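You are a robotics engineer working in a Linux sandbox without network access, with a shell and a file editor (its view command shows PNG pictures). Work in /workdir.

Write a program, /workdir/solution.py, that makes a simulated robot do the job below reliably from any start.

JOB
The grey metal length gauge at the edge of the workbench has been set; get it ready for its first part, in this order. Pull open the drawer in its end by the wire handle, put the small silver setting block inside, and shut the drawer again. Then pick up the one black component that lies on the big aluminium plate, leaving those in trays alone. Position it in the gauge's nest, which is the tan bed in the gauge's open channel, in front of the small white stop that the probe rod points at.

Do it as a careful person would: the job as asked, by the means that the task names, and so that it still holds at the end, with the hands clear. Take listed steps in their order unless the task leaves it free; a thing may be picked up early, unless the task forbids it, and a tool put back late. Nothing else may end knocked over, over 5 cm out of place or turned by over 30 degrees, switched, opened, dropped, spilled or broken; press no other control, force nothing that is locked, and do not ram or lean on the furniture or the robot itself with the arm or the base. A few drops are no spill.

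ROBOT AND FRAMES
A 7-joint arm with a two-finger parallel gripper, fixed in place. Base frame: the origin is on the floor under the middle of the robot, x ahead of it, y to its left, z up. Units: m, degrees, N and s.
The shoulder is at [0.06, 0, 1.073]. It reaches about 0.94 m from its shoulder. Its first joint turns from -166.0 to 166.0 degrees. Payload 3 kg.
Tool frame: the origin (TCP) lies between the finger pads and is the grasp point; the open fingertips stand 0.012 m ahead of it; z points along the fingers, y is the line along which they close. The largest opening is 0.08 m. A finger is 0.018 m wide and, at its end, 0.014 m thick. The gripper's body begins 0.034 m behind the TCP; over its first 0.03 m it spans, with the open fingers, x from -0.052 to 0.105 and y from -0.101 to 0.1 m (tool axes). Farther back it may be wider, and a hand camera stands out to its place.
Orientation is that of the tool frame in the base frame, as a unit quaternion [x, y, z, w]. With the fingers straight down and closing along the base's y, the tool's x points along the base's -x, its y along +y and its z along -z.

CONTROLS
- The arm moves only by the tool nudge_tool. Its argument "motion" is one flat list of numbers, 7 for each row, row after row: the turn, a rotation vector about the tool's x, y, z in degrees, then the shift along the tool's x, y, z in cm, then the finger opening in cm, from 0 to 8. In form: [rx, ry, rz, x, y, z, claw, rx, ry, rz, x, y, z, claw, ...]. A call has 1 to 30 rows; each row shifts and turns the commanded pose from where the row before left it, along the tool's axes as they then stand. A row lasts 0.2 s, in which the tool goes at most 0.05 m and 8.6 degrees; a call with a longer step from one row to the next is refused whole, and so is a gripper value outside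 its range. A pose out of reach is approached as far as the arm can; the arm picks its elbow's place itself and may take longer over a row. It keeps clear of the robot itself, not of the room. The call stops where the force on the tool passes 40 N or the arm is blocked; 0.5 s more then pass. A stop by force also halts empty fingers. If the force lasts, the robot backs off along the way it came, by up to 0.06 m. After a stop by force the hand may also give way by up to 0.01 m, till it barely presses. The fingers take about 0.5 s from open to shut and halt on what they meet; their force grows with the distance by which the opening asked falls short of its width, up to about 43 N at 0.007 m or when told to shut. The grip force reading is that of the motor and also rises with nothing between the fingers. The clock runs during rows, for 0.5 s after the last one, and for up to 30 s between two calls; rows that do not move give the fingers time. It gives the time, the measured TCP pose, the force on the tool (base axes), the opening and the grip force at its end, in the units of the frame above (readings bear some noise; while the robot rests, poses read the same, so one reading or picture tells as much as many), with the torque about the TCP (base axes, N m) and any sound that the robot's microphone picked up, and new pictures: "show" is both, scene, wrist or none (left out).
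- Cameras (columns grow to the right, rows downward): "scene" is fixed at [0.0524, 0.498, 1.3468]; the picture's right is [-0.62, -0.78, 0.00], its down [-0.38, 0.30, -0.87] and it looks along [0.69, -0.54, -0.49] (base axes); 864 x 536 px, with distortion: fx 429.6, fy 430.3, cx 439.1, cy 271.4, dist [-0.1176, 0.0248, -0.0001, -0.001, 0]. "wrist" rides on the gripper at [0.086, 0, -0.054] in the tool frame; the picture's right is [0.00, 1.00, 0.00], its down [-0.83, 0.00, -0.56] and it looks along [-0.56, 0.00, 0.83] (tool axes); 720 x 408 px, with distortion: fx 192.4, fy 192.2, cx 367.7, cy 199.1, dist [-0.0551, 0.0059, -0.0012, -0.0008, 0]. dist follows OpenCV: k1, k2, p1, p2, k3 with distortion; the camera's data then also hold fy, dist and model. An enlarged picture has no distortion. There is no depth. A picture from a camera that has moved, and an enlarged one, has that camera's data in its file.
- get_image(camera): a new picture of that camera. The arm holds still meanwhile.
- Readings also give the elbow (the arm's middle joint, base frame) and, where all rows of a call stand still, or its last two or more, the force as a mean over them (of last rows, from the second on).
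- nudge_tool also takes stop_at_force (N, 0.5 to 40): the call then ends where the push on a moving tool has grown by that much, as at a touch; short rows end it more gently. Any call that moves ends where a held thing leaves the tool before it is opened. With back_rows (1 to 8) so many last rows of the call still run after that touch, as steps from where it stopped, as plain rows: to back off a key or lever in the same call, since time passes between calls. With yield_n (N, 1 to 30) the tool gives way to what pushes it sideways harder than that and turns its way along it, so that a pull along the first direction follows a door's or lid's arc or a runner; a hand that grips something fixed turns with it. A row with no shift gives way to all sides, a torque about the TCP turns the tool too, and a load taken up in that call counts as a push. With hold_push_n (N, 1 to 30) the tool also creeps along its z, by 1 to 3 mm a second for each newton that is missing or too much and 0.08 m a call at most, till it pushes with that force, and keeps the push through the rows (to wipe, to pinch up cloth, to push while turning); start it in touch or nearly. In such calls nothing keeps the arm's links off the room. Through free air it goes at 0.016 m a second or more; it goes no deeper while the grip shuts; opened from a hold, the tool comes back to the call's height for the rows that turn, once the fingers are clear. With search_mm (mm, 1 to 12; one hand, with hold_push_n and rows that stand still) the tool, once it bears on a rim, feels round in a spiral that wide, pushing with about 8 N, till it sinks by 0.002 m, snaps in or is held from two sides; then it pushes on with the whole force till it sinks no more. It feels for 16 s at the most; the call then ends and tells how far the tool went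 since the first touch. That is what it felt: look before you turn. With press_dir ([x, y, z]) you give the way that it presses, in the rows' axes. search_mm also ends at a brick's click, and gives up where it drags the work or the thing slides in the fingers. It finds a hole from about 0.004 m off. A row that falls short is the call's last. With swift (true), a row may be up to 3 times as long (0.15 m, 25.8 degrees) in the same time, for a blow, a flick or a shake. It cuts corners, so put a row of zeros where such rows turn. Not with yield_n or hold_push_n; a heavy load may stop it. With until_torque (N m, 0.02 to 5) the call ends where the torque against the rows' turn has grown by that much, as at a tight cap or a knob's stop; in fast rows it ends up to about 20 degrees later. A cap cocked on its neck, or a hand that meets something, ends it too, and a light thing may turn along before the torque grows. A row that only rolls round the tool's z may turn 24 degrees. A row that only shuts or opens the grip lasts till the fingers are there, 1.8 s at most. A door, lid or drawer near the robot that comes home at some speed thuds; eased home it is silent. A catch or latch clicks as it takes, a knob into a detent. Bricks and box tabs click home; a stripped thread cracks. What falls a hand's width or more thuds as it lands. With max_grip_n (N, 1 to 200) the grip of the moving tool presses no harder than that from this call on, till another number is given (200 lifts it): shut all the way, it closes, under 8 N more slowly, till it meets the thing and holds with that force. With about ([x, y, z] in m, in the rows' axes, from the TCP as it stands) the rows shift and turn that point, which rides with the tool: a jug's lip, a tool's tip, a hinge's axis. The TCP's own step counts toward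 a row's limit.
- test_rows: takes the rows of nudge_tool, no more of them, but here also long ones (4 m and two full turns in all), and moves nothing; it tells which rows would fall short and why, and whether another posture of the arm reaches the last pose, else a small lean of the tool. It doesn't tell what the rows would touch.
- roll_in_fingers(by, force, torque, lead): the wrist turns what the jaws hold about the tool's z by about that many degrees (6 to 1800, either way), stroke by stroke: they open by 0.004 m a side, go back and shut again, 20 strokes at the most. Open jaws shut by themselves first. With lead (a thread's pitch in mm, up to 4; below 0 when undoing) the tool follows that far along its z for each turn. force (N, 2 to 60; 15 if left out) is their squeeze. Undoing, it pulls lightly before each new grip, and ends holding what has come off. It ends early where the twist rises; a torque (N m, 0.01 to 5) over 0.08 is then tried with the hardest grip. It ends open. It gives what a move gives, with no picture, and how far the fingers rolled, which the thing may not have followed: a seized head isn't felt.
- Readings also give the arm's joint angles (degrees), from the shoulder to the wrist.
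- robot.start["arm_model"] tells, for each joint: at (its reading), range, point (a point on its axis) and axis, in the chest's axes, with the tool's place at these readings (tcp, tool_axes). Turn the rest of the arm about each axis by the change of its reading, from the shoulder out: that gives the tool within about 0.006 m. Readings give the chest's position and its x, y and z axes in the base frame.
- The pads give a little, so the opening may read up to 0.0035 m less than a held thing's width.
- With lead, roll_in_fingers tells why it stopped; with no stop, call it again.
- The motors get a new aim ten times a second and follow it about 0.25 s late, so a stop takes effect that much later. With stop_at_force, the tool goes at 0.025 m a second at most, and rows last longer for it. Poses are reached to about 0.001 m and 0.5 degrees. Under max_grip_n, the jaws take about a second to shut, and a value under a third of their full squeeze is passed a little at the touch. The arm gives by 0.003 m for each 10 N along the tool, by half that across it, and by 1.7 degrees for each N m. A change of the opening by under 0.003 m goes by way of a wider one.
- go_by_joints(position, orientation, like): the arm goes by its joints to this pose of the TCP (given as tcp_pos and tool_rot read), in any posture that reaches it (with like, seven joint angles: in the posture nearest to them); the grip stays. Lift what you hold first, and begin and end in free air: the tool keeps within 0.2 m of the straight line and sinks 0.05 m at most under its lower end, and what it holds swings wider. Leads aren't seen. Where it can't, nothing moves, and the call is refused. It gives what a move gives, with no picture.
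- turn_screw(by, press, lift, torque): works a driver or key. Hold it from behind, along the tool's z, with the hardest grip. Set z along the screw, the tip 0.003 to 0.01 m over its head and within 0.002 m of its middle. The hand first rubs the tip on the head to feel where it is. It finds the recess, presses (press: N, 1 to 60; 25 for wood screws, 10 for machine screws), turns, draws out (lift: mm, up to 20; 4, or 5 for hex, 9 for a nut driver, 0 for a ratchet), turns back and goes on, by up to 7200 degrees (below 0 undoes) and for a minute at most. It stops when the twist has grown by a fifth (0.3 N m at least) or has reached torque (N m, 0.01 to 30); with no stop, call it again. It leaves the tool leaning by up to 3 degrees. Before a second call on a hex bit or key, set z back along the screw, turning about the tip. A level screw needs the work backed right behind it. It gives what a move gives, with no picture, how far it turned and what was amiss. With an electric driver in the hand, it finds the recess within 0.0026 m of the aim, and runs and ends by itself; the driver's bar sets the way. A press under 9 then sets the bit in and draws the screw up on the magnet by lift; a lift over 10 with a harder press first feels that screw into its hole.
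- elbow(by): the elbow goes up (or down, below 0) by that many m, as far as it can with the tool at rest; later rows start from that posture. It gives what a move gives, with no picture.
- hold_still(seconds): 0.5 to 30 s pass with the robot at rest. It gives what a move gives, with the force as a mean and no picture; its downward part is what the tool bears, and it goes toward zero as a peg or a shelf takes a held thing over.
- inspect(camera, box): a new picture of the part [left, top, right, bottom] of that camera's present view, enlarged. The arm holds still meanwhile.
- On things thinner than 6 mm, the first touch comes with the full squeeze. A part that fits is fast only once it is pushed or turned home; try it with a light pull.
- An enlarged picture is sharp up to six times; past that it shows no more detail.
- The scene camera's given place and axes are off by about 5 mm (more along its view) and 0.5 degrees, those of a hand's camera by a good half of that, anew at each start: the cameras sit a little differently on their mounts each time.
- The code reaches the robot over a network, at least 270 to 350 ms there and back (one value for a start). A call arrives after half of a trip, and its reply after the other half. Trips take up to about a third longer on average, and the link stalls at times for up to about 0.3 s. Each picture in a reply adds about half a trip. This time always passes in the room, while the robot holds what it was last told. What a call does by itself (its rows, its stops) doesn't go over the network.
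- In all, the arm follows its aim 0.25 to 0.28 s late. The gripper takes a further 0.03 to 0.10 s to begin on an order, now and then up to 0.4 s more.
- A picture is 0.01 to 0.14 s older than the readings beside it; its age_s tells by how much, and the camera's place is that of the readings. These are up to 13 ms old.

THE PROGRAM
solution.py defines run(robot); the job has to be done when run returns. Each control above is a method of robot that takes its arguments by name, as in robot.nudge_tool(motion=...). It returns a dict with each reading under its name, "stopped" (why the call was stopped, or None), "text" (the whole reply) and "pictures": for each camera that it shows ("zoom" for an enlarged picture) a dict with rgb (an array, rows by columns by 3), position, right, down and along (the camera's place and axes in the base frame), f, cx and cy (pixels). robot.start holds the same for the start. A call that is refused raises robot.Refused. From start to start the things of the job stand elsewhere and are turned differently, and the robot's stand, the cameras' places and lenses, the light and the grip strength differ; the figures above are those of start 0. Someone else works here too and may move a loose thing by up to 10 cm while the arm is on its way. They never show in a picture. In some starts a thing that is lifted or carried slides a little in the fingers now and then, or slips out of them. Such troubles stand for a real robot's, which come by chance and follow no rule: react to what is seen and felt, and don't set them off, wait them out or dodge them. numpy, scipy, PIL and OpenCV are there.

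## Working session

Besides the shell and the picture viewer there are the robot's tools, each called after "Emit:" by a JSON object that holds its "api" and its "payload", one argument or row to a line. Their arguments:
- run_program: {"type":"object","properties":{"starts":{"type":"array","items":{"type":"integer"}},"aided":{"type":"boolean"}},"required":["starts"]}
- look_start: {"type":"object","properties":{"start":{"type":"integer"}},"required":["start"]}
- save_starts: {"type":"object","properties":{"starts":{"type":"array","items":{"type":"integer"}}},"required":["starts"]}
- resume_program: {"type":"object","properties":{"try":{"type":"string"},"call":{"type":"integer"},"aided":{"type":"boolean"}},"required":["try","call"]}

Start 0 reads:
t: 0.0
tcp_pos: [0.4905, 0.0859, 1.1488]
tool_rot: [0.0, 1.0, 0.0, 0.0]
contact_force: [-0.2, 0.3, 0.4]
torque: [-0.03, -0.01, 0.04]
gripper_width: 0.08
finger_force: 0.1
joint angles: [9.8, -21.6, 1.3, 129.8, 0.5, 71.8, 10.9]
elbow: [0.0231, -0.0047, 1.3965]
chest position: [0.0001, 0.0001, 1.073]
chest axes: [[1.0, 0.0, 0.0], [0.0, 1.0, 0.0], [0.0, 0.0, 1.0]]
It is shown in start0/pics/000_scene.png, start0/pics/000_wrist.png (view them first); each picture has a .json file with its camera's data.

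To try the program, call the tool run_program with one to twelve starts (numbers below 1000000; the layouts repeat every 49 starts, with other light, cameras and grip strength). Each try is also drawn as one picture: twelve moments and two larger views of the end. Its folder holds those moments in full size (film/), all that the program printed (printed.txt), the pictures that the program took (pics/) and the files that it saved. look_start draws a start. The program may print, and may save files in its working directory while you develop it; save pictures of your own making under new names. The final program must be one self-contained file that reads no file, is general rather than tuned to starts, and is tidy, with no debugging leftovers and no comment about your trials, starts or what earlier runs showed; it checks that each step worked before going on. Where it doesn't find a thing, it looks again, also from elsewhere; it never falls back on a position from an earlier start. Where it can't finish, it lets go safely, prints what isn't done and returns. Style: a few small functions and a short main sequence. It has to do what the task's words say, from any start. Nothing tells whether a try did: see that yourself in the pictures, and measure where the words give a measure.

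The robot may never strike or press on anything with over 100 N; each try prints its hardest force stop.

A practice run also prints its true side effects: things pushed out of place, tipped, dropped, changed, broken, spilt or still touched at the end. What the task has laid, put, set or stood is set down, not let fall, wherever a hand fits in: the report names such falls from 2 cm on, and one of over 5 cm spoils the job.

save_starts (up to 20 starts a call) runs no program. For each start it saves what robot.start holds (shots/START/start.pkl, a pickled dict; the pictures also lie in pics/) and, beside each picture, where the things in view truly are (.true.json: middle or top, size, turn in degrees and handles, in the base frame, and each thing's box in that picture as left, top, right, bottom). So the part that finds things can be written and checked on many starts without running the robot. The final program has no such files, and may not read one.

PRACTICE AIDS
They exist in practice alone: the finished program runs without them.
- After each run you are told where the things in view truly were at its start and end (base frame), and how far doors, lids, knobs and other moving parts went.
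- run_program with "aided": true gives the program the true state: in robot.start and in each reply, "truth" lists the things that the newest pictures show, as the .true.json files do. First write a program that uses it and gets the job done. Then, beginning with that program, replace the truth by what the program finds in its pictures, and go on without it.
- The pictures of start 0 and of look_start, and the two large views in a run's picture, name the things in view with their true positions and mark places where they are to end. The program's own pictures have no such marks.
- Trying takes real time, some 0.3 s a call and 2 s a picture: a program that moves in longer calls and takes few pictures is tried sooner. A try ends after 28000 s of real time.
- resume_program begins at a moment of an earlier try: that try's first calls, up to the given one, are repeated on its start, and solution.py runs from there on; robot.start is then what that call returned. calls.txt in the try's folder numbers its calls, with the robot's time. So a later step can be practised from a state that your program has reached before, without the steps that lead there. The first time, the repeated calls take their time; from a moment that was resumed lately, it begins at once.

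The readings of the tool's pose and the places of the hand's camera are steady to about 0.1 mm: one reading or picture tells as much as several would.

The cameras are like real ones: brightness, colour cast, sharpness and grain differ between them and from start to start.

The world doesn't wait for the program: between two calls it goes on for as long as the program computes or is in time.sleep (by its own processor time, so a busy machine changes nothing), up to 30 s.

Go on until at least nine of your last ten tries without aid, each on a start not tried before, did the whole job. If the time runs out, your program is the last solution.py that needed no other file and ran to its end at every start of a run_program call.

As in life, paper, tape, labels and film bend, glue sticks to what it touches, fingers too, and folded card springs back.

```bash
cd /workdir; ls -laR . | head -50; cat start0/pics/*.json; nproc; python3 -c "import cv2, scipy, numpy; print(cv2.__version__, scipy.__version__, numpy.__version__)"
```

```text
.:
total 16
drwxr-xr-x  4 agent agent 4096 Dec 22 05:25 .
drwxr-xr-x 22 root  root  4096 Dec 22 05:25 ..
drwxr-xr-x  2 agent agent 4096 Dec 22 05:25 pics
drwxr-xr-x  3 agent agent 4096 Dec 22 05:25 start0

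./pics:
total 8
drwxr-xr-x 2 agent agent 4096 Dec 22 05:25 .
drwxr-xr-x 4 agent agent 4096 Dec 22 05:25 ..

./start0:
total 12
drwxr-xr-x 3 agent agent 4096 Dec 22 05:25 .
drwxr-xr-x 4 agent agent 4096 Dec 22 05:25 ..
drwxr-xr-x 2 agent agent 4096 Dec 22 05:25 pics

./start0/pics:
total 892
drwxr-xr-x 2 agent agent   4096 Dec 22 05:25 .
drwxr-xr-x 3 agent agent   4096 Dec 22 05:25 ..
-rw-r--r-- 1 agent agent    274 Jan  1  1970 000_scene.json
-rw-r--r-- 1 agent agent 547534 Jan  1  1970 000_scene.png
-rw-r--r-- 1 agent agent    275 Jan  1  1970 000_wrist.json
-rw-r--r-- 1 agent agent 346915 Jan  1  1970 000_wrist.png
{"position": [0.0524, 0.498, 1.3468], "right": [-0.6204, -0.7843, 0.0], "down": [-0.381, 0.3014, -0.874], "along": [0.6855, -0.5423, -0.4858], "f": 429.6, "cx": 439.1, "cy": 271.4, "fy": 430.3, "dist": [-0.1176, 0.0248, -0.0001, -0.001, 0], "model": "radial", "age_s": 0.05}{"position": [0.4047, 0.0862, 1.2037], "right": [0.0014, 1.0, 0.0011], "down": [0.8263, -0.0019, 0.5631], "along": [0.5631, 0.0001, -0.8263], "f": 192.4, "cx": 367.7, "cy": 199.1, "fy": 192.2, "dist": [-0.0551, 0.0059, -0.0012, -0.0008, 0], "model": "radial", "age_s": 0.035}2
4.12.0 1.16.1 2.3.5
```

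View /workdir/start0/pics/000_scene.png

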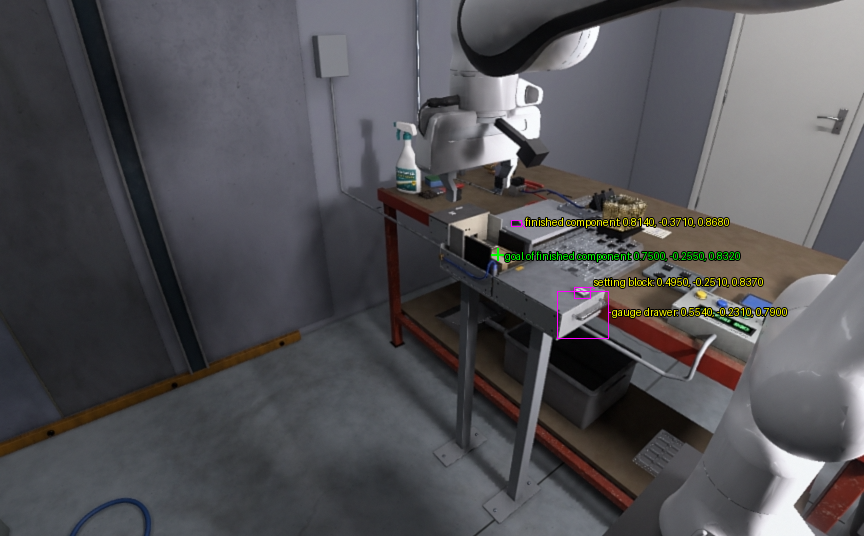

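View /workdir/start0/pics/000_wrist.png

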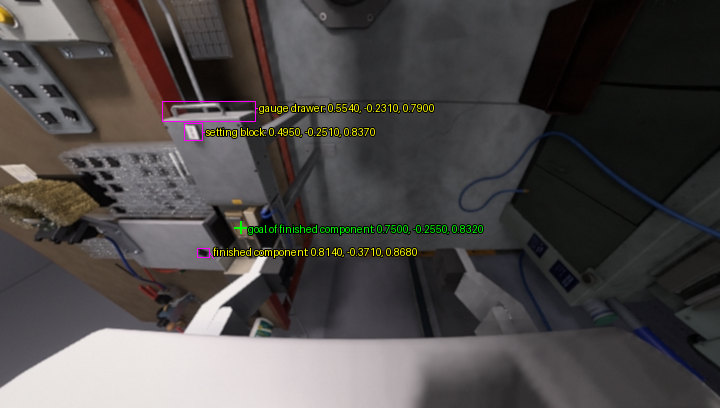

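Emit:
{"api": "save_starts", "payload": {
  "starts": [0,1,2,3,4,5,6,7,8,9,10,11,12,13,14,15,16,17,18,19]
}}

```text
shots/0: start.pkl, pics/000_scene.true.json, pics/000_wrist.true.json
shots/1: start.pkl, pics/000_scene.true.json, pics/000_wrist.true.json
shots/2: start.pkl, pics/000_scene.true.json, pics/000_wrist.true.json
shots/3: start.pkl, pics/000_scene.true.json, pics/000_wrist.true.json
shots/4: start.pkl, pics/000_scene.true.json, pics/000_wrist.true.json
shots/5: start.pkl, pics/000_scene.true.json, pics/000_wrist.true.json
shots/6: start.pkl, pics/000_scene.true.json, pics/000_wrist.true.json
shots/7: start.pkl, pics/000_scene.true.json, pics/000_wrist.true.json
shots/8: start.pkl, pics/000_scene.true.json, pics/000_wrist.true.json
shots/9: start.pkl, pics/000_scene.true.json, pics/000_wrist.true.json
shots/10: start.pkl, pics/000_scene.true.json, pics/000_wrist.true.json
shots/11: start.pkl, pics/000_scene.true.json, pics/000_wrist.true.json
shots/12: start.pkl, pics/000_scene.true.json, pics/000_wrist.true.json
shots/13: start.pkl, pics/000_scene.true.json, pics/000_wrist.true.json
shots/14: start.pkl, pics/000_scene.true.json, pics/000_wrist.true.json
shots/15: start.pkl, pics/000_scene.true.json, pics/000_wrist.true.json
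shots/16: start.pkl, pics/000_scene.true.json, pics/000_wrist.true.json
shots/17: start.pkl, pics/000_scene.true.json, pics/000_wrist.true.json
shots/18: start.pkl, pics/000_scene.true.json, pics/000_wrist.true.json
shots/19: start.pkl, pics/000_scene.true.json, pics/000_wrist.true.json
```

Emit:
{"api": "look_start", "payload": {
  "start": 1
}}

```text
t: 0.0
tcp_pos: [0.4159, 0.3111, 1.0897]
tool_rot: [0.0, 1.0, 0.0, 0.0]
contact_force: [0.1, -0.3, 0.4]
torque: [-0.01, -0.02, 0.0]
gripper_width: 0.0801
finger_force: 0.0
joint angles: [39.4, -13.6, 1.6, 130.9, 0.4, 62.7, 40.8]
elbow: [0.0607, 0.0044, 1.4036]
chest position: [0.0001, 0.0, 1.0731]
chest axes: [[1.0, 0.0, 0.0], [0.0, 1.0, 0.0], [0.0, 0.0, 1.0]]
pictures: runs/002_start1/pics/000_scene.png, runs/002_start1/pics/000_wrist.png
```

```bash
cd /workdir; ls -R shots/0 runs; cat shots/0/pics/000_scene.true.json; echo; cat shots/0/pics/000_wrist.true.json; python3 -c "
import pickle
d=pickle.load(open('shots/0/start.pkl','rb'))
for k,v in d.items():
    if k=='pictures':
        for c,p in v.items(): print(c,{a:(b if a!='rgb' else b.shape) for a,b in p.items()})
    else: print(k,repr(v))
"
```

```text
runs:
002_start1

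runs/002_start1:
pics

runs/002_start1/pics:
000_scene.json
000_scene.png
000_wrist.json
000_wrist.png

shots/0:
pics
start.pkl

shots/0/pics:
000_scene.json
000_scene.png
000_scene.true.json
000_wrist.json
000_wrist.png
000_wrist.true.json
{"time_s": 0.0, "things": [{"name": "gauge drawer", "centre": [0.554, -0.231, 0.79], "handles": [[0.45, -0.243, 0.815]], "moves": "slides", "axis": [-1.0, 0.0, 0.0], "now": 0.0, "shut_open": [0.0, 0.15], "box": [557, 291, 608, 338]}, {"name": "setting block", "centre": [0.495, -0.251, 0.837], "size": [0.026, 0.02, 0.009], "yaw": -6.0, "tilt": 0, "foot_top_z": [0.833, 0.842], "box": [574, 287, 590, 298]}, {"name": "finished component", "centre": [0.814, -0.371, 0.868], "size": [0.024, 0.026, 0.006], "yaw": -36.0, "tilt": 0, "foot_top_z": [0.865, 0.871], "box": [511, 220, 521, 226]}, {"name": "gauge nest", "top": [0.75, -0.255, 0.832], "size": [0.048, 0.029], "yaw": 0.0}]}
{"time_s": 0.0, "things": [{"name": "gauge drawer", "centre": [0.554, -0.231, 0.79], "handles": [[0.45, -0.243, 0.815]], "moves": "slides", "axis": [-1.0, 0.0, 0.0], "now": 0.0, "shut_open": [0.0, 0.15], "box": [162, 101, 255, 121]}, {"name": "setting block", "centre": [0.495, -0.251, 0.837], "size": [0.026, 0.02, 0.009], "yaw": -6.0, "tilt": 0, "foot_top_z": [0.833, 0.842], "box": [184, 123, 202, 140]}, {"name": "finished component", "centre": [0.814, -0.371, 0.868], "size": [0.024, 0.026, 0.006], "yaw": -36.0, "tilt": 0, "foot_top_z": [0.865, 0.871], "box": [197, 248, 209, 257]}, {"name": "gauge nest", "top": [0.75, -0.255, 0.832], "size": [0.048, 0.029], "yaw": 0.0}]}stopped None
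text 't: 0.0\ntcp_pos: [0.4905, 0.0859, 1.1488]\ntool_rot: [0.0, 1.0, 0.0, 0.0]\ncontact_force: [-0.2, 0.3, 0.4]\ntorque: [-0.03, -0.01, 0.04]\ngripper_width: 0.08\nfinger_force: 0.1\njoint angles: [9.8, -21.6, 1.3, 129.8, 0.5, 71.8, 10.9]\nelbow: [0.0231, -0.0047, 1.3965]\nchest position: [0.0001, 0.0001, 1.073]\nchest axes: [[1.0, 0.0, 0.0], [0.0, 1.0, 0.0], [0.0, 0.0, 1.0]]'
t 0.0
tcp_pos [0.4905, 0.0859, 1.1488]
tool_rot [0.0, 1.0, 0.0, 0.0]
contact_force [-0.2, 0.3, 0.4]
torque [-0.03, -0.01, 0.04]
gripper_width 0.08
finger_force 0.1
joint angles [9.8, -21.6, 1.3, 129.8, 0.5, 71.8, 10.9]
elbow [0.0231, -0.0047, 1.3965]
chest position [0.0001, 0.0001, 1.073]
chest axes [[1.0, 0.0, 0.0], [0.0, 1.0, 0.0], [0.0, 0.0, 1.0]]
scene {'position': array([0.0524, 0.498 , 1.3468]), 'right': array([-0.6204, -0.7843,  0.    ]), 'down': array([-0.381 ,  0.3014, -0.874 ]), 'along': array([ 0.6855, -0.5423, -0.4858]), 'f': 429.6, 'cx': 439.1, 'cy': 271.4, 'fy': 430.3, 'dist': array([-1.176e-01,  2.480e-02, -1.000e-04, -1.000e-03,  0.000e+00]), 'model': 'radial', 'age_s': 0.05, 'rgb': (536, 864, 3)}
wrist {'position': array([0.4047, 0.0862, 1.2037]), 'right': array([0.0014, 1.    , 0.0011]), 'down': array([ 0.8263, -0.0019,  0.5631]), 'along': array([ 5.631e-01,  1.000e-04, -8.263e-01]), 'f': 192.4, 'cx': 367.7, 'cy': 199.1, 'fy': 192.2, 'dist': array([-0.0551,  0.0059, -0.0012, -0.0008,  0.    ]), 'model': 'radial', 'age_s': 0.035, 'rgb': (408, 720, 3)}
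arm_model {'at': [9.85, -21.6, 1.26, 129.77, 0.48, 71.83, 10.87], 'range': [[-164.0, 164.0], [-99.0, 99.0], [-164.0, 164.0], [6.0, 174.0], [-164.0, 164.0], [-33.0, 179.0], [-209.0, 119.0]], 'point': [[0.06, 0.0, 0.0], [0.06, 0.0, 0.0], [-0.0546, -0.0199, 0.2938], [0.0206, -0.005, 0.3242], [0.4041, 0.0693, 0.2828], [0.4041, 0.0693, 0.2828], [0.4905, 0.0859, 0.1758]], 'axis': [[0.0, 0.0, 1.0], [-0.171, 0.9853, 0.0], [-0.3627, -0.063, 0.9298], [-0.1911, 0.9815, -0.0081], [0.9331, 0.1791, -0.3118], [-0.1885, 0.9821, -0.0001], [0.0, -0.0001, -1.0]], 'slides': [False, False, False, False, False, False, False], 'tcp': [0.4905, 0.0859, 0.0758], 'tool_axes': [[-1.0, 0.0, 0.0], [0.0, 1.0, -0.0001], [0.0, -0.0001, -1.0]]}
```

Emit:
{"api": "save_starts", "payload": {
  "starts": [20,21,22,23,24,25,26,27,28,29,30,31,32,33,34,35,36,37,38,39]
}}

```text
shots/20: start.pkl, pics/000_scene.true.json, pics/000_wrist.true.json
shots/21: start.pkl, pics/000_scene.true.json, pics/000_wrist.true.json
shots/22: start.pkl, pics/000_scene.true.json, pics/000_wrist.true.json
shots/23: start.pkl, pics/000_scene.true.json, pics/000_wrist.true.json
shots/24: start.pkl, pics/000_scene.true.json, pics/000_wrist.true.json
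shots/25: start.pkl, pics/000_scene.true.json, pics/000_wrist.true.json
shots/26: start.pkl, pics/000_scene.true.json, pics/000_wrist.true.json
shots/27: start.pkl, pics/000_scene.true.json, pics/000_wrist.true.json
shots/28: start.pkl, pics/000_scene.true.json, pics/000_wrist.true.json
shots/29: start.pkl, pics/000_scene.true.json, pics/000_wrist.true.json
shots/30: start.pkl, pics/000_scene.true.json, pics/000_wrist.true.json
shots/31: start.pkl, pics/000_scene.true.json, pics/000_wrist.true.json
shots/32: start.pkl, pics/000_scene.true.json, pics/000_wrist.true.json
shots/33: start.pkl, pics/000_scene.true.json, pics/000_wrist.true.json
shots/34: start.pkl, pics/000_scene.true.json, pics/000_wrist.true.json
shots/35: start.pkl, pics/000_scene.true.json, pics/000_wrist.true.json
shots/36: start.pkl, pics/000_scene.true.json, pics/000_wrist.true.json
shots/37: start.pkl, pics/000_scene.true.json, pics/000_wrist.true.json
shots/38: start.pkl, pics/000_scene.true.json, pics/000_wrist.true.json
shots/39: start.pkl, pics/000_scene.true.json, pics/000_wrist.true.json
```

Emit:
{"api": "save_starts", "payload": {
  "starts": [40,41,42,43,44,45,46,47,48]
}}

```text
shots/40: start.pkl, pics/000_scene.true.json, pics/000_wrist.true.json
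shots/41: start.pkl, pics/000_scene.true.json, pics/000_wrist.true.json
shots/42: start.pkl, pics/000_scene.true.json, pics/000_wrist.true.json
shots/43: start.pkl, pics/000_scene.true.json, pics/000_wrist.true.json
shots/44: start.pkl, pics/000_scene.true.json, pics/000_wrist.true.json
shots/45: start.pkl, pics/000_scene.true.json, pics/000_wrist.true.json
shots/46: start.pkl, pics/000_scene.true.json, pics/000_wrist.true.json
shots/47: start.pkl, pics/000_scene.true.json, pics/000_wrist.true.json
shots/48: start.pkl, pics/000_scene.true.json, pics/000_wrist.true.json
```

View /workdir/runs/002_start1/pics/000_scene.png

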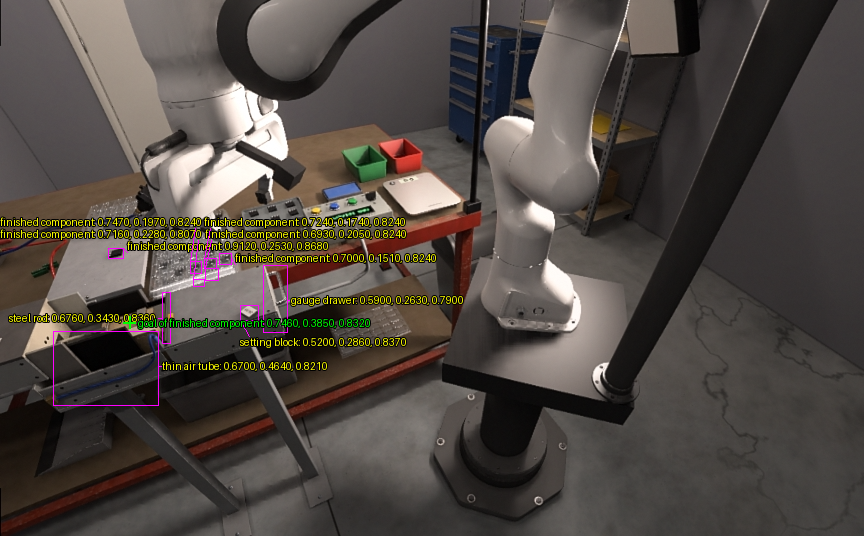

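```bash
cd /workdir; cat > tab.py <<'E'
import pickle,json,numpy as np
for s in range(49):
    d=pickle.load(open(f'shots/{s}/start.pkl','rb'))
    T={}
    for c in('scene','wrist'):
        for t in json.load(open(f'shots/{s}/pics/000_{c}.true.json'))['things']:
            k=t['name']
            if k=='finished component' and t['centre'][2]<0.85 and abs(t['centre'][2]-T.get('gauge nest',{'top':[0,0,.832]})['top'][2])<0.03: continue
            T.setdefault(k,t)
    dr=T.get('gauge drawer'); n=T.get('gauge nest'); b=T.get('setting block'); c=T.get('finished component')
    if not dr: print(s,'no drawer',list(T)); continue
    ax=-np.array(dr['axis']); yaw=np.degrees(np.arctan2(ax[1],ax[0])); R=np.array([ax,[-ax[1],ax[0],0],[0,0,1]])
    h=np.array(dr['handles'][0])
    L=lambda p:np.round(R@(np.array(p)-h),3)
    print(s,'tcp',np.round(d['tcp_pos'],2),'sh',d['chest position'][2],'h',h,'yaw %.0f'%yaw,'dr',L(dr['centre']),dr['now'],dr['shut_open'],'nest',n and (L(n['top']),round(n['yaw']-yaw)),'blk',b and (L(b['centre']),round(b['yaw']-yaw)),'cmp',c and (L(c['centre']),round(c['yaw']-yaw)))
E
python3 tab.py | sed 's/array//g'
```

```text
0 tcp [0.49 0.09 1.15] sh 1.073 h [ 0.45  -0.243  0.815] yaw -0 dr [ 0.104  0.012 -0.025] 0.0 [0.0, 0.15] nest (([ 0.3  , -0.012,  0.017]), 0) blk (([ 0.045, -0.008,  0.022]), -6) cmp (([ 0.364, -0.128,  0.053]), -36)
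1 tcp [0.42 0.31 1.09] sh 1.0731 h [0.525 0.182 0.815] yaw 45 dr [ 0.104  0.011 -0.025] 0.0 [0.0, 0.15] nest (([ 0.301, -0.013,  0.017]), 0) blk (([0.07 , 0.077, 0.022]), -58) cmp (([ 0.325, -0.224,  0.053]), 90)
2 tcp [0.46 0.06 1.14] sh 1.073 h [0.525 0.182 0.815] yaw 45 dr [ 0.104  0.011 -0.025] 0.0 [0.0, 0.15] nest (([ 0.301, -0.013,  0.017]), 0) blk (([0.04 , 0.05 , 0.022]), -105) cmp (([ 0.307, -0.183,  0.053]), -175)
3 tcp [ 0.34 -0.29  1.13] sh 1.0732 h [ 0.35  -0.393  0.815] yaw -0 dr [ 0.104  0.012 -0.025] 0.0 [0.0, 0.15] nest (([ 0.3  , -0.012,  0.017]), 0) blk (([0.059, 0.032, 0.022]), 107) cmp (([ 0.362, -0.227,  0.053]), -85)
4 tcp [ 0.39 -0.29  1.14] sh 1.073 h [ 0.183 -0.455  0.815] yaw -45 dr [ 0.103  0.011 -0.025] 0.0 [0.0, 0.15] nest (([ 0.3  , -0.012,  0.017]), 0) blk (([0.193, 0.018, 0.022]), -78) cmp (([ 0.284, -0.216,  0.053]), 158)
5 tcp [0.44 0.21 1.09] sh 1.0728 h [0.525 0.182 0.815] yaw 45 dr [ 0.104  0.011 -0.025] 0.0 [0.0, 0.15] nest (([ 0.301, -0.013,  0.017]), 0) blk (([ 0.118, -0.018,  0.022]), 55) cmp (([ 0.394, -0.12 ,  0.053]), -38)
6 tcp [0.17 0.43 1.16] sh 1.073 h [0.242 0.401 0.815] yaw 90 dr [ 0.103  0.011 -0.025] 0.0 [0.0, 0.15] nest (([ 0.299, -0.013,  0.017]), 0) blk (([ 0.051, -0.008,  0.022]), -186) cmp (([ 0.334, -0.222,  0.053]), -104)
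7 tcp [0.29 0.48 1.11] sh 1.073 h [0.493 0.251 0.815] yaw 90 dr [ 0.103  0.012 -0.025] 0.0 [0.0, 0.15] nest (([ 0.299, -0.012,  0.017]), 0) blk (([ 0.038, -0.012,  0.022]), -181) cmp (([ 0.291, -0.239,  0.053]), -28)
8 tcp [ 0.4  -0.3   1.05] sh 1.0731 h [ 0.183 -0.455  0.815] yaw -45 dr [ 0.103  0.011 -0.025] 0.0 [0.0, 0.15] nest (([ 0.3  , -0.012,  0.017]), 0) blk (([0.163, 0.07 , 0.022]), 72) cmp (([ 0.29 , -0.155,  0.053]), 133)
9 tcp [ 0.22 -0.32  1.13] sh 1.0731 h [ 0.183 -0.455  0.815] yaw -45 dr [ 0.103  0.011 -0.025] 0.0 [0.0, 0.15] nest (([ 0.3  , -0.012,  0.017]), 0) blk (([ 0.177, -0.018,  0.022]), 82) cmp (([ 0.303, -0.124,  0.053]), 15)
10 tcp [ 0.27 -0.48  1.08] sh 1.073 h [ 0.501 -0.193  0.815] yaw -0 dr [ 0.103  0.012 -0.025] 0.0 [0.0, 0.15] nest (([ 0.299, -0.012,  0.017]), 0) blk (([0.041, 0.065, 0.022]), 47) cmp (([ 0.387, -0.144,  0.053]), -143)
11 tcp [0.27 0.47 1.1 ] sh 1.0729 h [0.192 0.401 0.815] yaw 90 dr [ 0.103  0.011 -0.025] 0.0 [0.0, 0.15] nest (([ 0.299, -0.013,  0.017]), 0) blk (([0.168, 0.075, 0.022]), -213) cmp (([ 0.291, -0.107,  0.053]), -127)
12 tcp [ 0.26 -0.36  1.07] sh 1.073 h [ 0.112 -0.525  0.815] yaw -45 dr [ 0.104  0.011 -0.025] 0.0 [0.0, 0.15] nest (([ 0.301, -0.013,  0.017]), 0) blk (([0.132, 0.075, 0.022]), 13) cmp (([ 0.4  , -0.101,  0.053]), 134)
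13 tcp [ 0.15 -0.47  1.06] sh 1.0732 h [ 0.112 -0.384  0.815] yaw -45 dr [ 0.104  0.011 -0.025] 0.0 [0.0, 0.15] nest (([ 0.301, -0.013,  0.017]), 0) blk (([0.043, 0.061, 0.022]), -43) cmp (([ 0.372, -0.263,  0.053]), 35)
14 tcp [0.46 0.19 1.14] sh 1.073 h [0.193 0.45  0.815] yaw 90 dr [ 0.103  0.011 -0.025] 0.0 [0.0, 0.15] nest (([ 0.3  , -0.012,  0.017]), 0) blk (([0.048, 0.009, 0.022]), -153) cmp (([ 0.308, -0.262,  0.053]), -33)
15 tcp [0.35 0.44 1.09] sh 1.073 h [0.343 0.4   0.815] yaw 90 dr [ 0.104  0.012 -0.025] 0.0 [0.0, 0.15] nest (([ 0.3  , -0.012,  0.017]), 0) blk (([ 0.07 , -0.023,  0.022]), 64) cmp (([ 0.394, -0.11 ,  0.053]), -194)
16 tcp [0.18 0.33 1.08] sh 1.0731 h [0.143 0.4   0.815] yaw 90 dr [ 0.104  0.012 -0.025] 0.0 [0.0, 0.15] nest (([ 0.3  , -0.012,  0.017]), 0) blk (([ 0.168, -0.014,  0.022]), -207) cmp (([ 0.327, -0.272,  0.053]), -263)
17 tcp [0.31 0.31 1.14] sh 1.0731 h [0.242 0.455 0.815] yaw 135 dr [ 0.104  0.011 -0.025] 0.0 [0.0, 0.15] nest (([ 0.3  , -0.012,  0.017]), 0) blk (([ 0.175, -0.007,  0.022]), 40) cmp (([ 0.306, -0.253,  0.053]), -22)
18 tcp [0.45 0.12 1.14] sh 1.073 h [0.384 0.041 0.815] yaw 45 dr [ 0.104  0.011 -0.025] 0.0 [0.0, 0.15] nest (([ 0.301, -0.013,  0.017]), 0) blk (([ 0.165, -0.035,  0.022]), -48) cmp (([ 0.39 , -0.29 ,  0.053]), 20)
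19 tcp [-0.09  0.4   1.14] sh 1.073 h [0.243 0.451 0.815] yaw 90 dr [ 0.103  0.012 -0.025] 0.0 [0.0, 0.15] nest (([ 0.299, -0.012,  0.017]), 0) blk (([0.169, 0.018, 0.022]), -3) cmp (([ 0.286, -0.146,  0.053]), -146)
20 tcp [ 0.23 -0.47  1.08] sh 1.0731 h [ 0.45  -0.193  0.815] yaw -0 dr [ 0.104  0.012 -0.025] 0.0 [0.0, 0.15] nest (([ 0.3  , -0.012,  0.017]), 0) blk (([0.089, 0.049, 0.022]), -46) cmp (([ 0.396, -0.215,  0.053]), -145)
21 tcp [ 0.32 -0.36  1.09] sh 1.0731 h [ 0.501 -0.343  0.815] yaw -0 dr [ 0.103  0.012 -0.025] 0.0 [0.0, 0.15] nest (([ 0.299, -0.012,  0.017]), 0) blk (([0.103, 0.05 , 0.022]), -73) cmp (([ 0.29 , -0.134,  0.053]), -115)
22 tcp [0.39 0.01 1.05] sh 1.073 h [ 0.45  -0.193  0.815] yaw -0 dr [ 0.104  0.012 -0.025] 0.0 [0.0, 0.15] nest (([ 0.3  , -0.012,  0.017]), 0) blk (([ 0.061, -0.035,  0.022]), -95) cmp (([ 0.39 , -0.261,  0.053]), 154)
23 tcp [0.26 0.42 1.08] sh 1.073 h [0.142 0.401 0.815] yaw 90 dr [ 0.103  0.011 -0.025] 0.0 [0.0, 0.15] nest (([ 0.299, -0.013,  0.017]), 0) blk (([ 0.15 , -0.022,  0.022]), -260) cmp (([ 0.374, -0.224,  0.053]), -163)
24 tcp [ 0.39 -0.29  1.06] sh 1.0729 h [ 0.112 -0.384  0.815] yaw -45 dr [ 0.104  0.011 -0.025] 0.0 [0.0, 0.15] nest (([ 0.301, -0.013,  0.017]), 0) blk (([ 0.086, -0.011,  0.022]), 40) cmp (([ 0.372, -0.199,  0.053]), 149)
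25 tcp [0.5  0.02 1.11] sh 1.073 h [ 0.525 -0.171  0.815] yaw 45 dr [ 0.104  0.011 -0.025] 0.0 [0.0, 0.15] nest (([ 0.301, -0.013,  0.017]), 0) blk (([0.075, 0.02 , 0.022]), 7) cmp (([ 0.413, -0.153,  0.053]), -194)
26 tcp [0.53 0.15 1.13] sh 1.0729 h [ 0.384 -0.03   0.815] yaw 45 dr [ 0.104  0.011 -0.025] 0.0 [0.0, 0.15] nest (([ 0.301, -0.013,  0.017]), 0) blk (([0.098, 0.007, 0.022]), 58) cmp (([ 0.354, -0.268,  0.053]), 34)
27 tcp [ 0.53 -0.05  1.16] sh 1.0729 h [ 0.501 -0.193  0.815] yaw -0 dr [ 0.103  0.012 -0.025] 0.0 [0.0, 0.15] nest (([ 0.299, -0.012,  0.017]), 0) blk (([0.193, 0.069, 0.022]), -105) cmp (([ 0.348, -0.138,  0.053]), -92)
28 tcp [0.38 0.3  1.12] sh 1.0729 h [0.143 0.4   0.815] yaw 90 dr [ 0.104  0.012 -0.025] 0.0 [0.0, 0.15] nest (([ 0.3  , -0.012,  0.017]), 0) blk (([ 0.094, -0.021,  0.022]), -29) cmp (([ 0.385, -0.212,  0.053]), -238)
29 tcp [-0.06 -0.41  1.05] sh 1.0732 h [ 0.112 -0.525  0.815] yaw -45 dr [ 0.104  0.011 -0.025] 0.0 [0.0, 0.15] nest (([ 0.301, -0.013,  0.017]), 0) blk (([0.189, 0.014, 0.022]), 110) cmp (([ 0.294, -0.207,  0.053]), 1)
30 tcp [0.38 0.15 1.05] sh 1.073 h [0.419 0.147 0.815] yaw 45 dr [ 0.104  0.011 -0.025] 0.0 [0.0, 0.15] nest (([ 0.301, -0.013,  0.017]), 0) blk (([0.163, 0.018, 0.022]), -44) cmp (([ 0.437, -0.131,  0.053]), -89)
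31 tcp [ 0.23 -0.4   1.13] sh 1.073 h [ 0.182 -0.455  0.815] yaw -45 dr [ 0.104  0.011 -0.025] 0.0 [0.0, 0.15] nest (([ 0.3  , -0.012,  0.017]), 0) blk (([0.163, 0.047, 0.022]), 100) cmp (([ 0.302, -0.218,  0.053]), -76)
32 tcp [0.34 0.45 1.06] sh 1.0731 h [0.193 0.35  0.815] yaw 90 dr [ 0.104  0.012 -0.025] 0.0 [0.0, 0.15] nest (([ 0.3  , -0.012,  0.017]), 0) blk (([0.099, 0.023, 0.022]), -256) cmp (([ 0.429, -0.246,  0.053]), -60)
33 tcp [ 0.48 -0.22  1.12] sh 1.0729 h [ 0.35  -0.293  0.815] yaw -0 dr [ 0.104  0.012 -0.025] 0.0 [0.0, 0.15] nest (([ 0.3  , -0.012,  0.017]), 0) blk (([0.151, 0.022, 0.022]), 120) cmp (([ 0.38 , -0.241,  0.053]), 154)
34 tcp [0.46 0.17 1.11] sh 1.073 h [0.455 0.112 0.815] yaw 45 dr [ 0.103  0.011 -0.025] 0.0 [0.0, 0.15] nest (([ 0.3  , -0.012,  0.017]), 0) blk (([0.163, 0.047, 0.022]), -209) cmp (([ 0.342, -0.209,  0.053]), 73)
35 tcp [0.35 0.33 1.06] sh 1.073 h [0.193 0.35  0.815] yaw 90 dr [ 0.104  0.012 -0.025] 0.0 [0.0, 0.15] nest (([ 0.3  , -0.012,  0.017]), 0) blk (([ 0.056, -0.006,  0.022]), -67) cmp (([ 0.295, -0.191,  0.053]), -10)
36 tcp [ 0.4  -0.13  1.1 ] sh 1.073 h [0.525 0.182 0.815] yaw 45 dr [ 0.104  0.011 -0.025] 0.0 [0.0, 0.15] nest (([ 0.301, -0.013,  0.017]), 0) blk (([0.06 , 0.046, 0.022]), -40) cmp (([ 0.297, -0.188,  0.053]), 89)
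37 tcp [0.31 0.44 1.05] sh 1.0728 h [0.192 0.401 0.815] yaw 90 dr [ 0.103  0.011 -0.025] 0.0 [0.0, 0.15] nest (([ 0.299, -0.013,  0.017]), 0) blk (([0.136, 0.   , 0.022]), -196) cmp (([ 0.417, -0.171,  0.053]), -93)
38 tcp [0.37 0.42 1.07] sh 1.0731 h [0.243 0.4   0.815] yaw 90 dr [ 0.104  0.012 -0.025] 0.0 [0.0, 0.15] nest (([ 0.3  , -0.012,  0.017]), 0) blk (([ 0.08 , -0.003,  0.022]), 42) cmp (([ 0.326, -0.257,  0.053]), -149)
39 tcp [0.43 0.21 1.05] sh 1.073 h [0.242 0.401 0.815] yaw 90 dr [ 0.103  0.011 -0.025] 0.0 [0.0, 0.15] nest (([ 0.299, -0.013,  0.017]), 0) blk (([ 0.175, -0.027,  0.022]), 55) cmp (([ 0.402, -0.196,  0.053]), 78)
40 tcp [0.4  0.09 1.08] sh 1.0732 h [0.243 0.301 0.815] yaw 90 dr [ 0.103  0.012 -0.025] 0.0 [0.0, 0.15] nest (([ 0.299, -0.012,  0.017]), 0) blk (([ 0.098, -0.028,  0.022]), 36) cmp (([ 0.398, -0.293,  0.053]), -122)
41 tcp [0.54 0.05 1.11] sh 1.073 h [0.596 0.112 0.815] yaw 45 dr [ 0.104  0.011 -0.025] 0.0 [0.0, 0.15] nest (([ 0.301, -0.013,  0.017]), 0) blk (([ 0.048, -0.004,  0.022]), -82) cmp (([ 0.287, -0.19 ,  0.053]), 53)
42 tcp [0.18 0.49 1.14] sh 1.0731 h [0.293 0.451 0.815] yaw 90 dr [ 0.103  0.012 -0.025] 0.0 [0.0, 0.15] nest (([ 0.299, -0.012,  0.017]), 0) blk (([0.077, 0.031, 0.022]), 5) cmp (([ 0.335, -0.126,  0.053]), 7)
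43 tcp [0.56 0.05 1.05] sh 1.0731 h [0.443 0.301 0.815] yaw 90 dr [ 0.103  0.012 -0.025] 0.0 [0.0, 0.15] nest (([ 0.299, -0.012,  0.017]), 0) blk (([ 0.179, -0.029,  0.022]), -134) cmp (([ 0.334, -0.158,  0.053]), 9)
44 tcp [0.1  0.55 1.13] sh 1.073 h [0.454 0.172 0.815] yaw 135 dr [ 0.104  0.011 -0.025] 0.0 [0.0, 0.15] nest (([ 0.3  , -0.012,  0.017]), 0) blk (([0.155, 0.018, 0.022]), -60) cmp (([ 0.396, -0.185,  0.053]), -72)
45 tcp [ 0.37 -0.3   1.1 ] sh 1.073 h [ 0.45  -0.193  0.815] yaw -0 dr [ 0.104  0.012 -0.025] 0.0 [0.0, 0.15] nest (([ 0.3  , -0.012,  0.017]), 0) blk (([0.078, 0.08 , 0.022]), -12) cmp (([ 0.346, -0.193,  0.053]), -142)
46 tcp [ 0.36 -0.32  1.07] sh 1.0729 h [ 0.147 -0.49   0.815] yaw -45 dr [ 0.104  0.011 -0.025] 0.0 [0.0, 0.15] nest (([ 0.301, -0.013,  0.017]), 0) blk (([ 0.098, -0.04 ,  0.022]), 194) cmp (([ 0.295, -0.115,  0.053]), -7)
47 tcp [0.46 0.2  1.08] sh 1.0729 h [0.525 0.182 0.815] yaw 45 dr [ 0.104  0.011 -0.025] 0.0 [0.0, 0.15] nest (([ 0.301, -0.013,  0.017]), 0) blk (([ 0.141, -0.01 ,  0.022]), -95) cmp (([ 0.343, -0.12 ,  0.053]), -172)
48 tcp [0.4  0.11 1.11] sh 1.0729 h [0.455 0.182 0.815] yaw 45 dr [ 0.104  0.011 -0.025] 0.0 [0.0, 0.15] nest (([ 0.3  , -0.012,  0.017]), 0) blk (([ 0.198, -0.022,  0.022]), 17) cmp (([ 0.419, -0.145,  0.053]), -173)
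```

```bash
cd /workdir; mkdir -p v; cat > mont.py <<'E'
import pickle,cv2,numpy as np,sys
def mont(ims,cols,sc):
    ims=[cv2.resize(i,None,fx=sc,fy=sc,interpolation=cv2.INTER_AREA) for i in ims]
    while len(ims)%cols: ims.append(ims[0]*0)
    return np.vstack([np.hstack(ims[i:i+cols]) for i in range(0,len(ims),cols)])
if __name__=='__main__':
  for cam in('scene','wrist'):
    for k,(a,b) in enumerate([(0,16),(16,32),(32,49)]):
        ims=[]
        for s in range(a,b):
            im=pickle.load(open(f'shots/{s}/start.pkl','rb'))['pictures'][cam]['rgb'][...,::-1].copy()
            cv2.putText(im,str(s),(10,40),0,1.3,(0,255,255),3); ims.append(im)
        cv2.imwrite(f'v/m_{cam}{k}.png',mont(ims,4,0.55 if cam=='scene' else .66))
E
python3 mont.py
```

```text
(no output)
```

View /workdir/v/m_scene0.png

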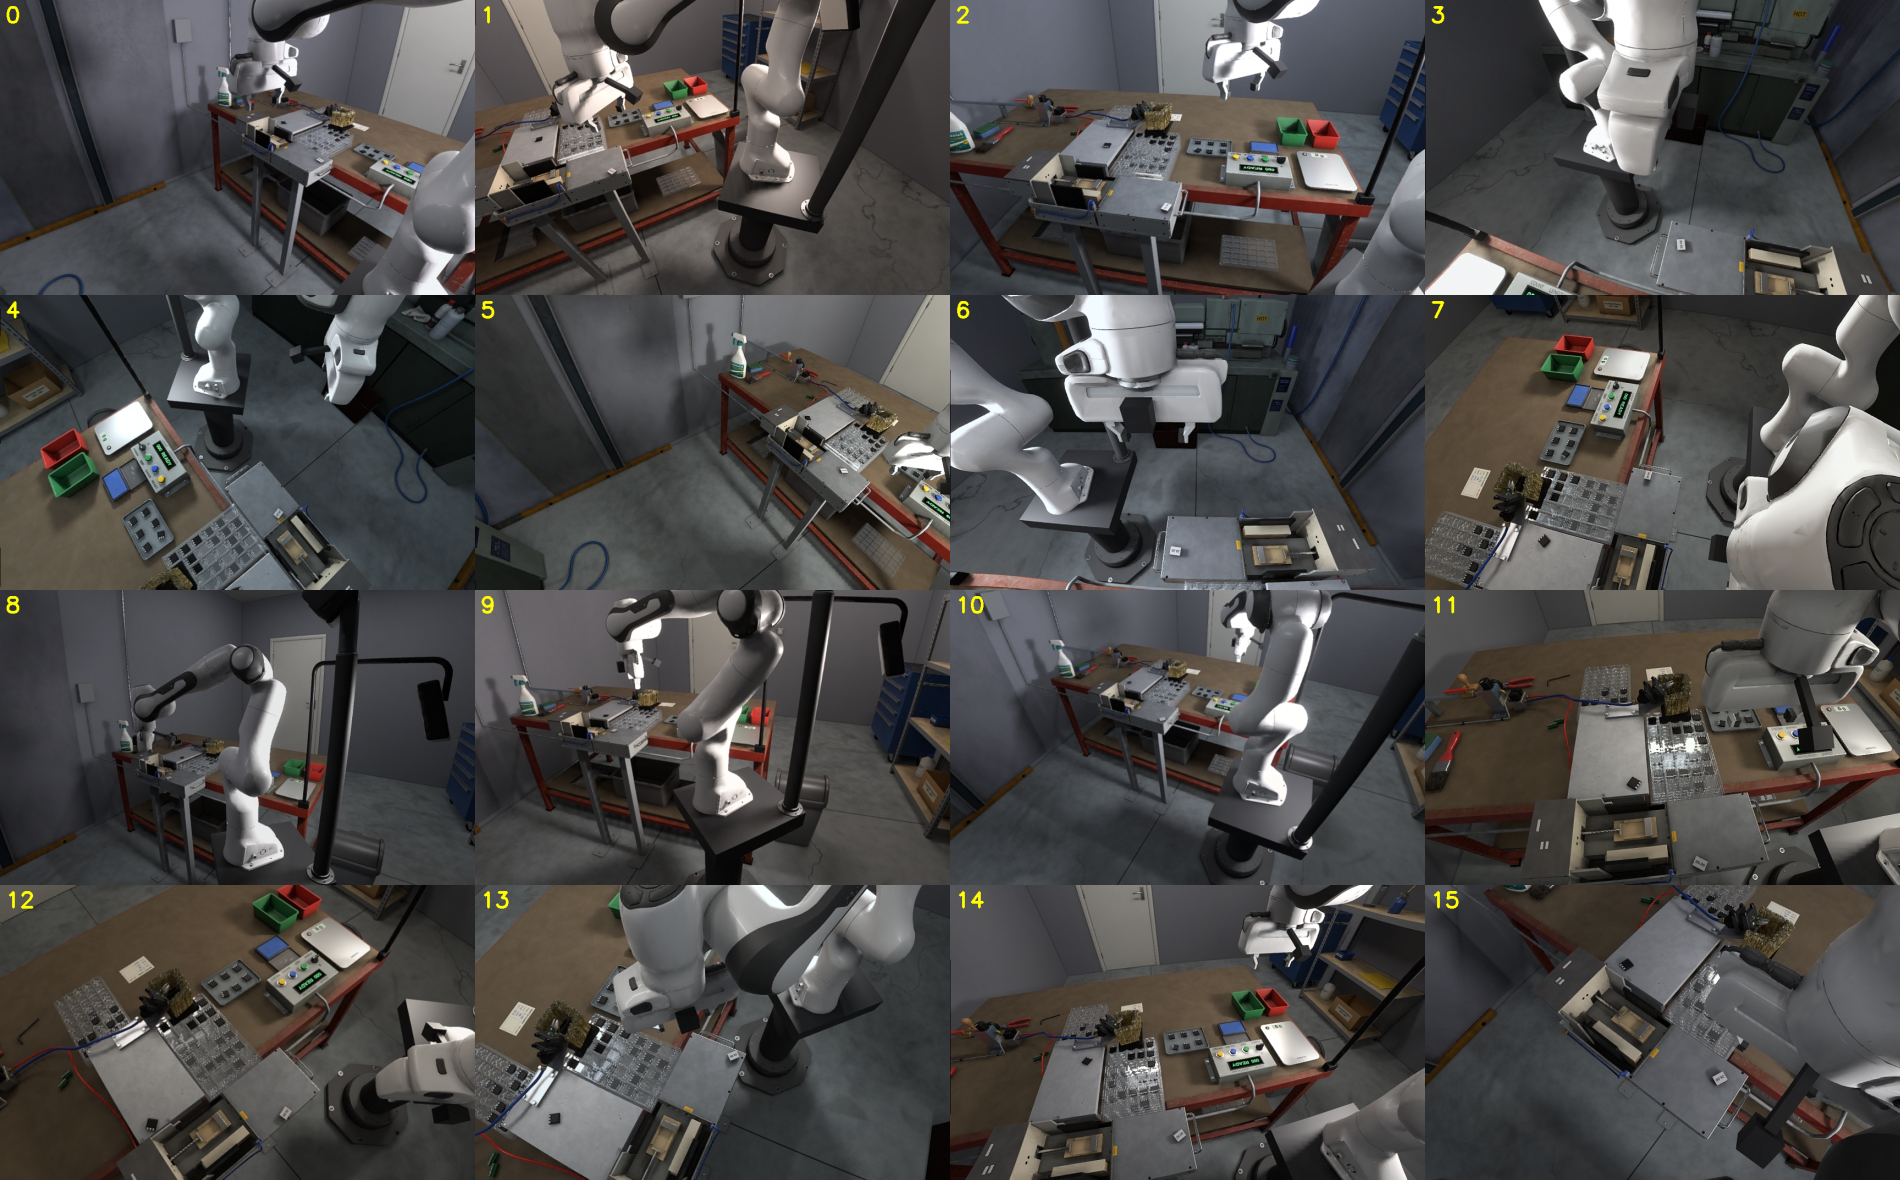

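View /workdir/v/m_wrist0.png

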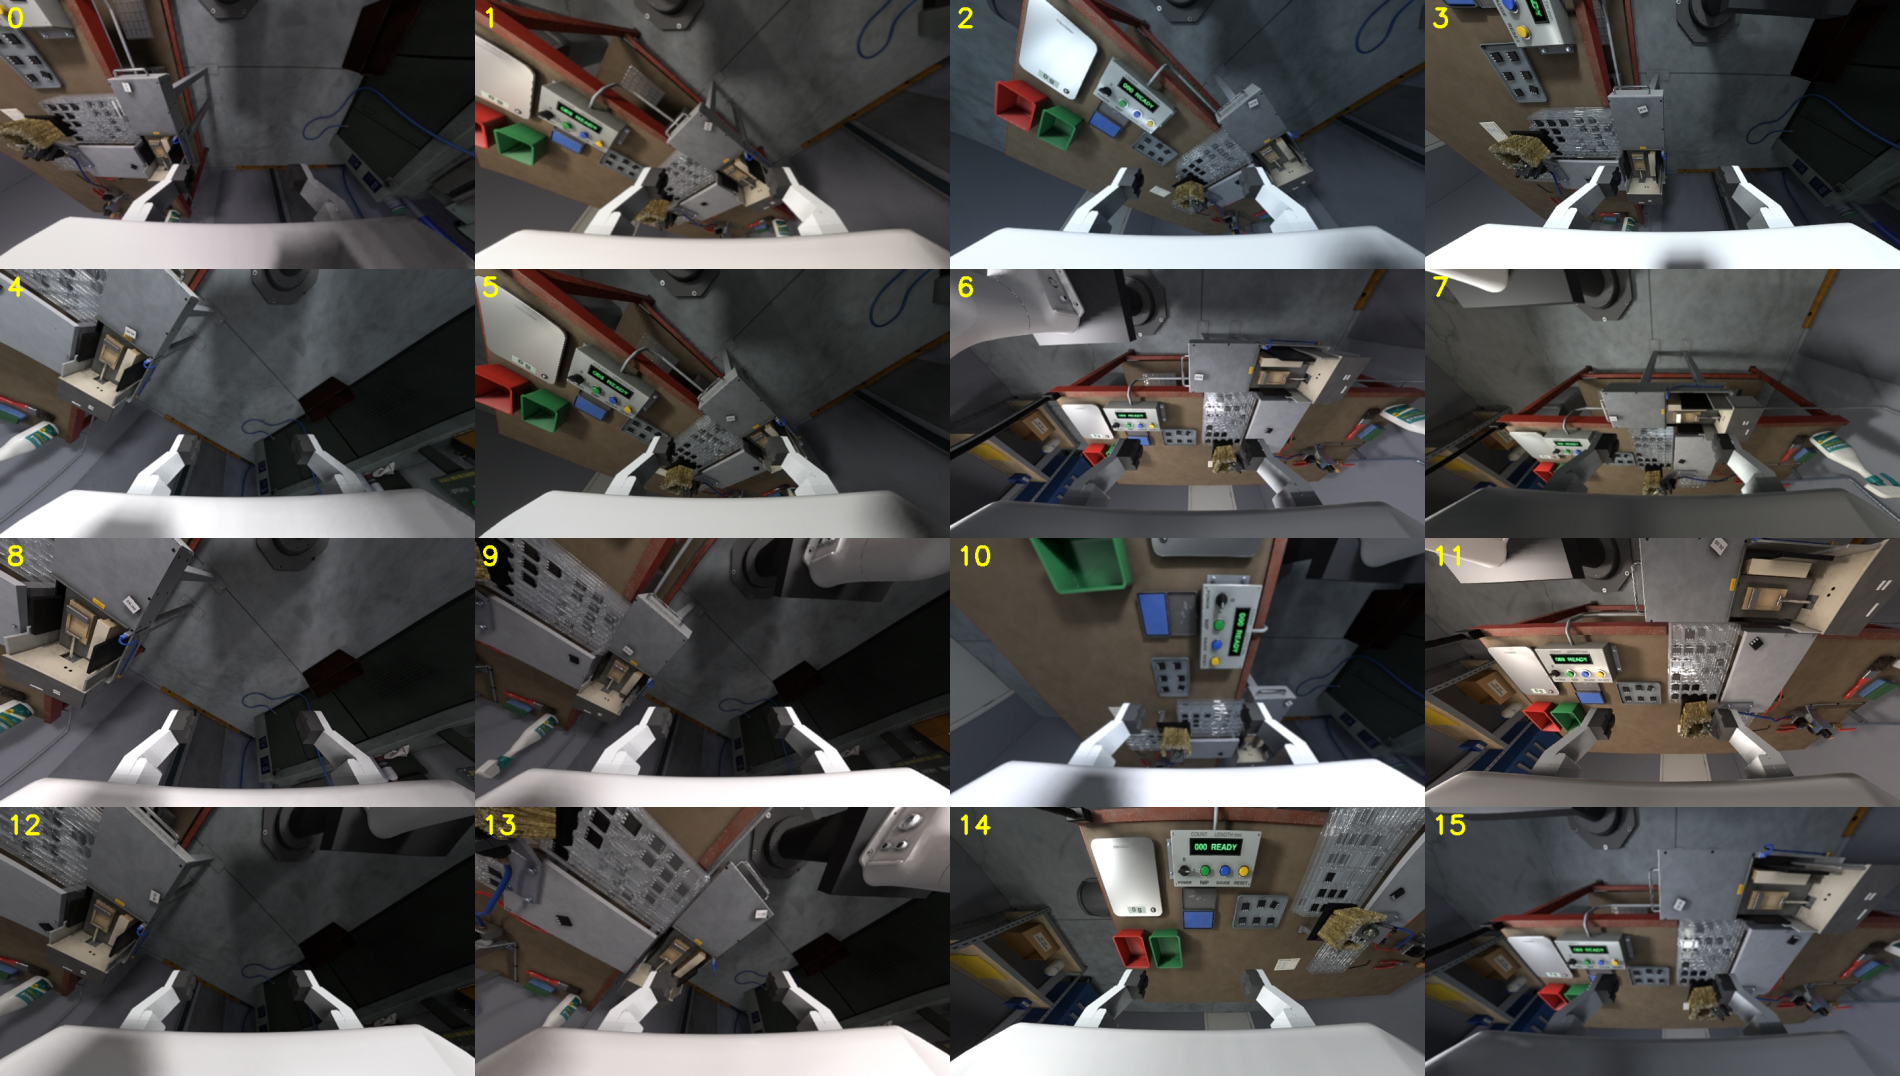

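```bash
cd /workdir; cat > base.py <<'E'
import pickle
import numpy as np, cv2
from scipy.spatial.transform import Rotation as Rot

def down(yaw, pitch=0.0):
    """fingers down, tool -x along heading yaw (deg); pitch leans the fingers toward the heading"""
    return Rot.from_euler('z', yaw, degrees=True) * Rot.from_euler('y', -pitch, degrees=True) * Rot.from_quat([0,1,0,0])

class Arm:
    def __init__(s, robot):
        s.robot=robot; s.r=robot.start; s.claw=s.r['gripper_width']; s.n=0
    @property
    def p(s): return np.array(s.r['tcp_pos'])
    @property
    def R(s): return Rot.from_quat(s.r['tool_rot'])
    def rows(s,p,R,claw,step=0.04,turn=8.0):
        p0,R0=s.p,s.R
        rv=(R0.inv()*R).as_rotvec(degrees=True)
        n=max(1,int(np.ceil(max(np.linalg.norm(p-p0)/step,np.linalg.norm(rv)/turn))))
        out=[]
        for i in range(n):
            Ri=R0*Rot.from_rotvec(rv*i/n,degrees=True)
            out.append([*(rv/n),*(Ri.inv().apply(p-p0)/n*100),claw*100])
        return out
    def go(s,p,R=None,claw=None,step=0.04,**kw):
        if claw is not None: s.claw=claw
        rows=s.rows(np.array(p,float),s.R if R is None else R,s.claw,step)
        for i in range(0,len(rows),30):
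            s.r=s.robot.nudge_tool(motion=[float(x) for r in rows[i:i+30] for x in r],**kw)
            if s.r['stopped']: break
        err=s.p-p
        print('go',np.round(p,4),'err mm',np.round(err*1000,1),'rot',None if R is None else round(np.degrees((s.R.inv()*R).magnitude()),2),'F',s.r['contact_force'],'w',s.r['gripper_width'],s.r['stopped'],s.r.get('joint angles'))
        return s.r
    def save(s,r,name):
        pickle.dump(r,open(f'{name}.pkl','wb'))
def gauge_truth(truth):
    T={t['name']:t for t in (truth if isinstance(truth,list) else truth['things'])}
    n=T['gauge nest']; return np.array(n['top']),n['yaw']
E
cat > ex1.py <<'E'
def run(robot):
    print(robot.start['truth'])
    a=Arm(robot)
    N,yaw=gauge_truth(robot.start['truth'])
    G=Rot.from_euler('z',yaw,degrees=True)
    W=lambda x,y,z: N+G.apply([x,y,z])
    k=0
    for (x,y,z,dy,pit,boxes) in [(-0.05,0,0.25,0,0,[[180,0,540,204]]),
                           (0.04,0,0.13,0,-20,[[240,40,480,220]]),
                           (0.0,0,0.10,0,0,[[240,40,480,220]]),
                           (0.0,0,0.12,-90,0,[[240,40,480,220]]),
                           (-0.15,0,0.12,-90,0,[[180,0,540,204]]),
                           (-0.30,0,0.10,0,0,[[180,0,540,260]]),
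                           (0.05,-0.15,0.2,0,-10,[[180,0,540,260]])]:
        a.go(W(x,y,z),down(yaw+dy,pit))
        r=robot.get_image(camera='wrist'); a.save(r,f'e{k}'); 
        for b in boxes:
            r=robot.inspect(camera='wrist',box=b); a.save(r,f'z{k}')
            print({q:(v if q!='rgb' else v.shape) for q,v in r['pictures']['zoom'].items()}, r.keys())
        k+=1
E
cat base.py ex1.py > solution.py
```

```text
(no output)
```

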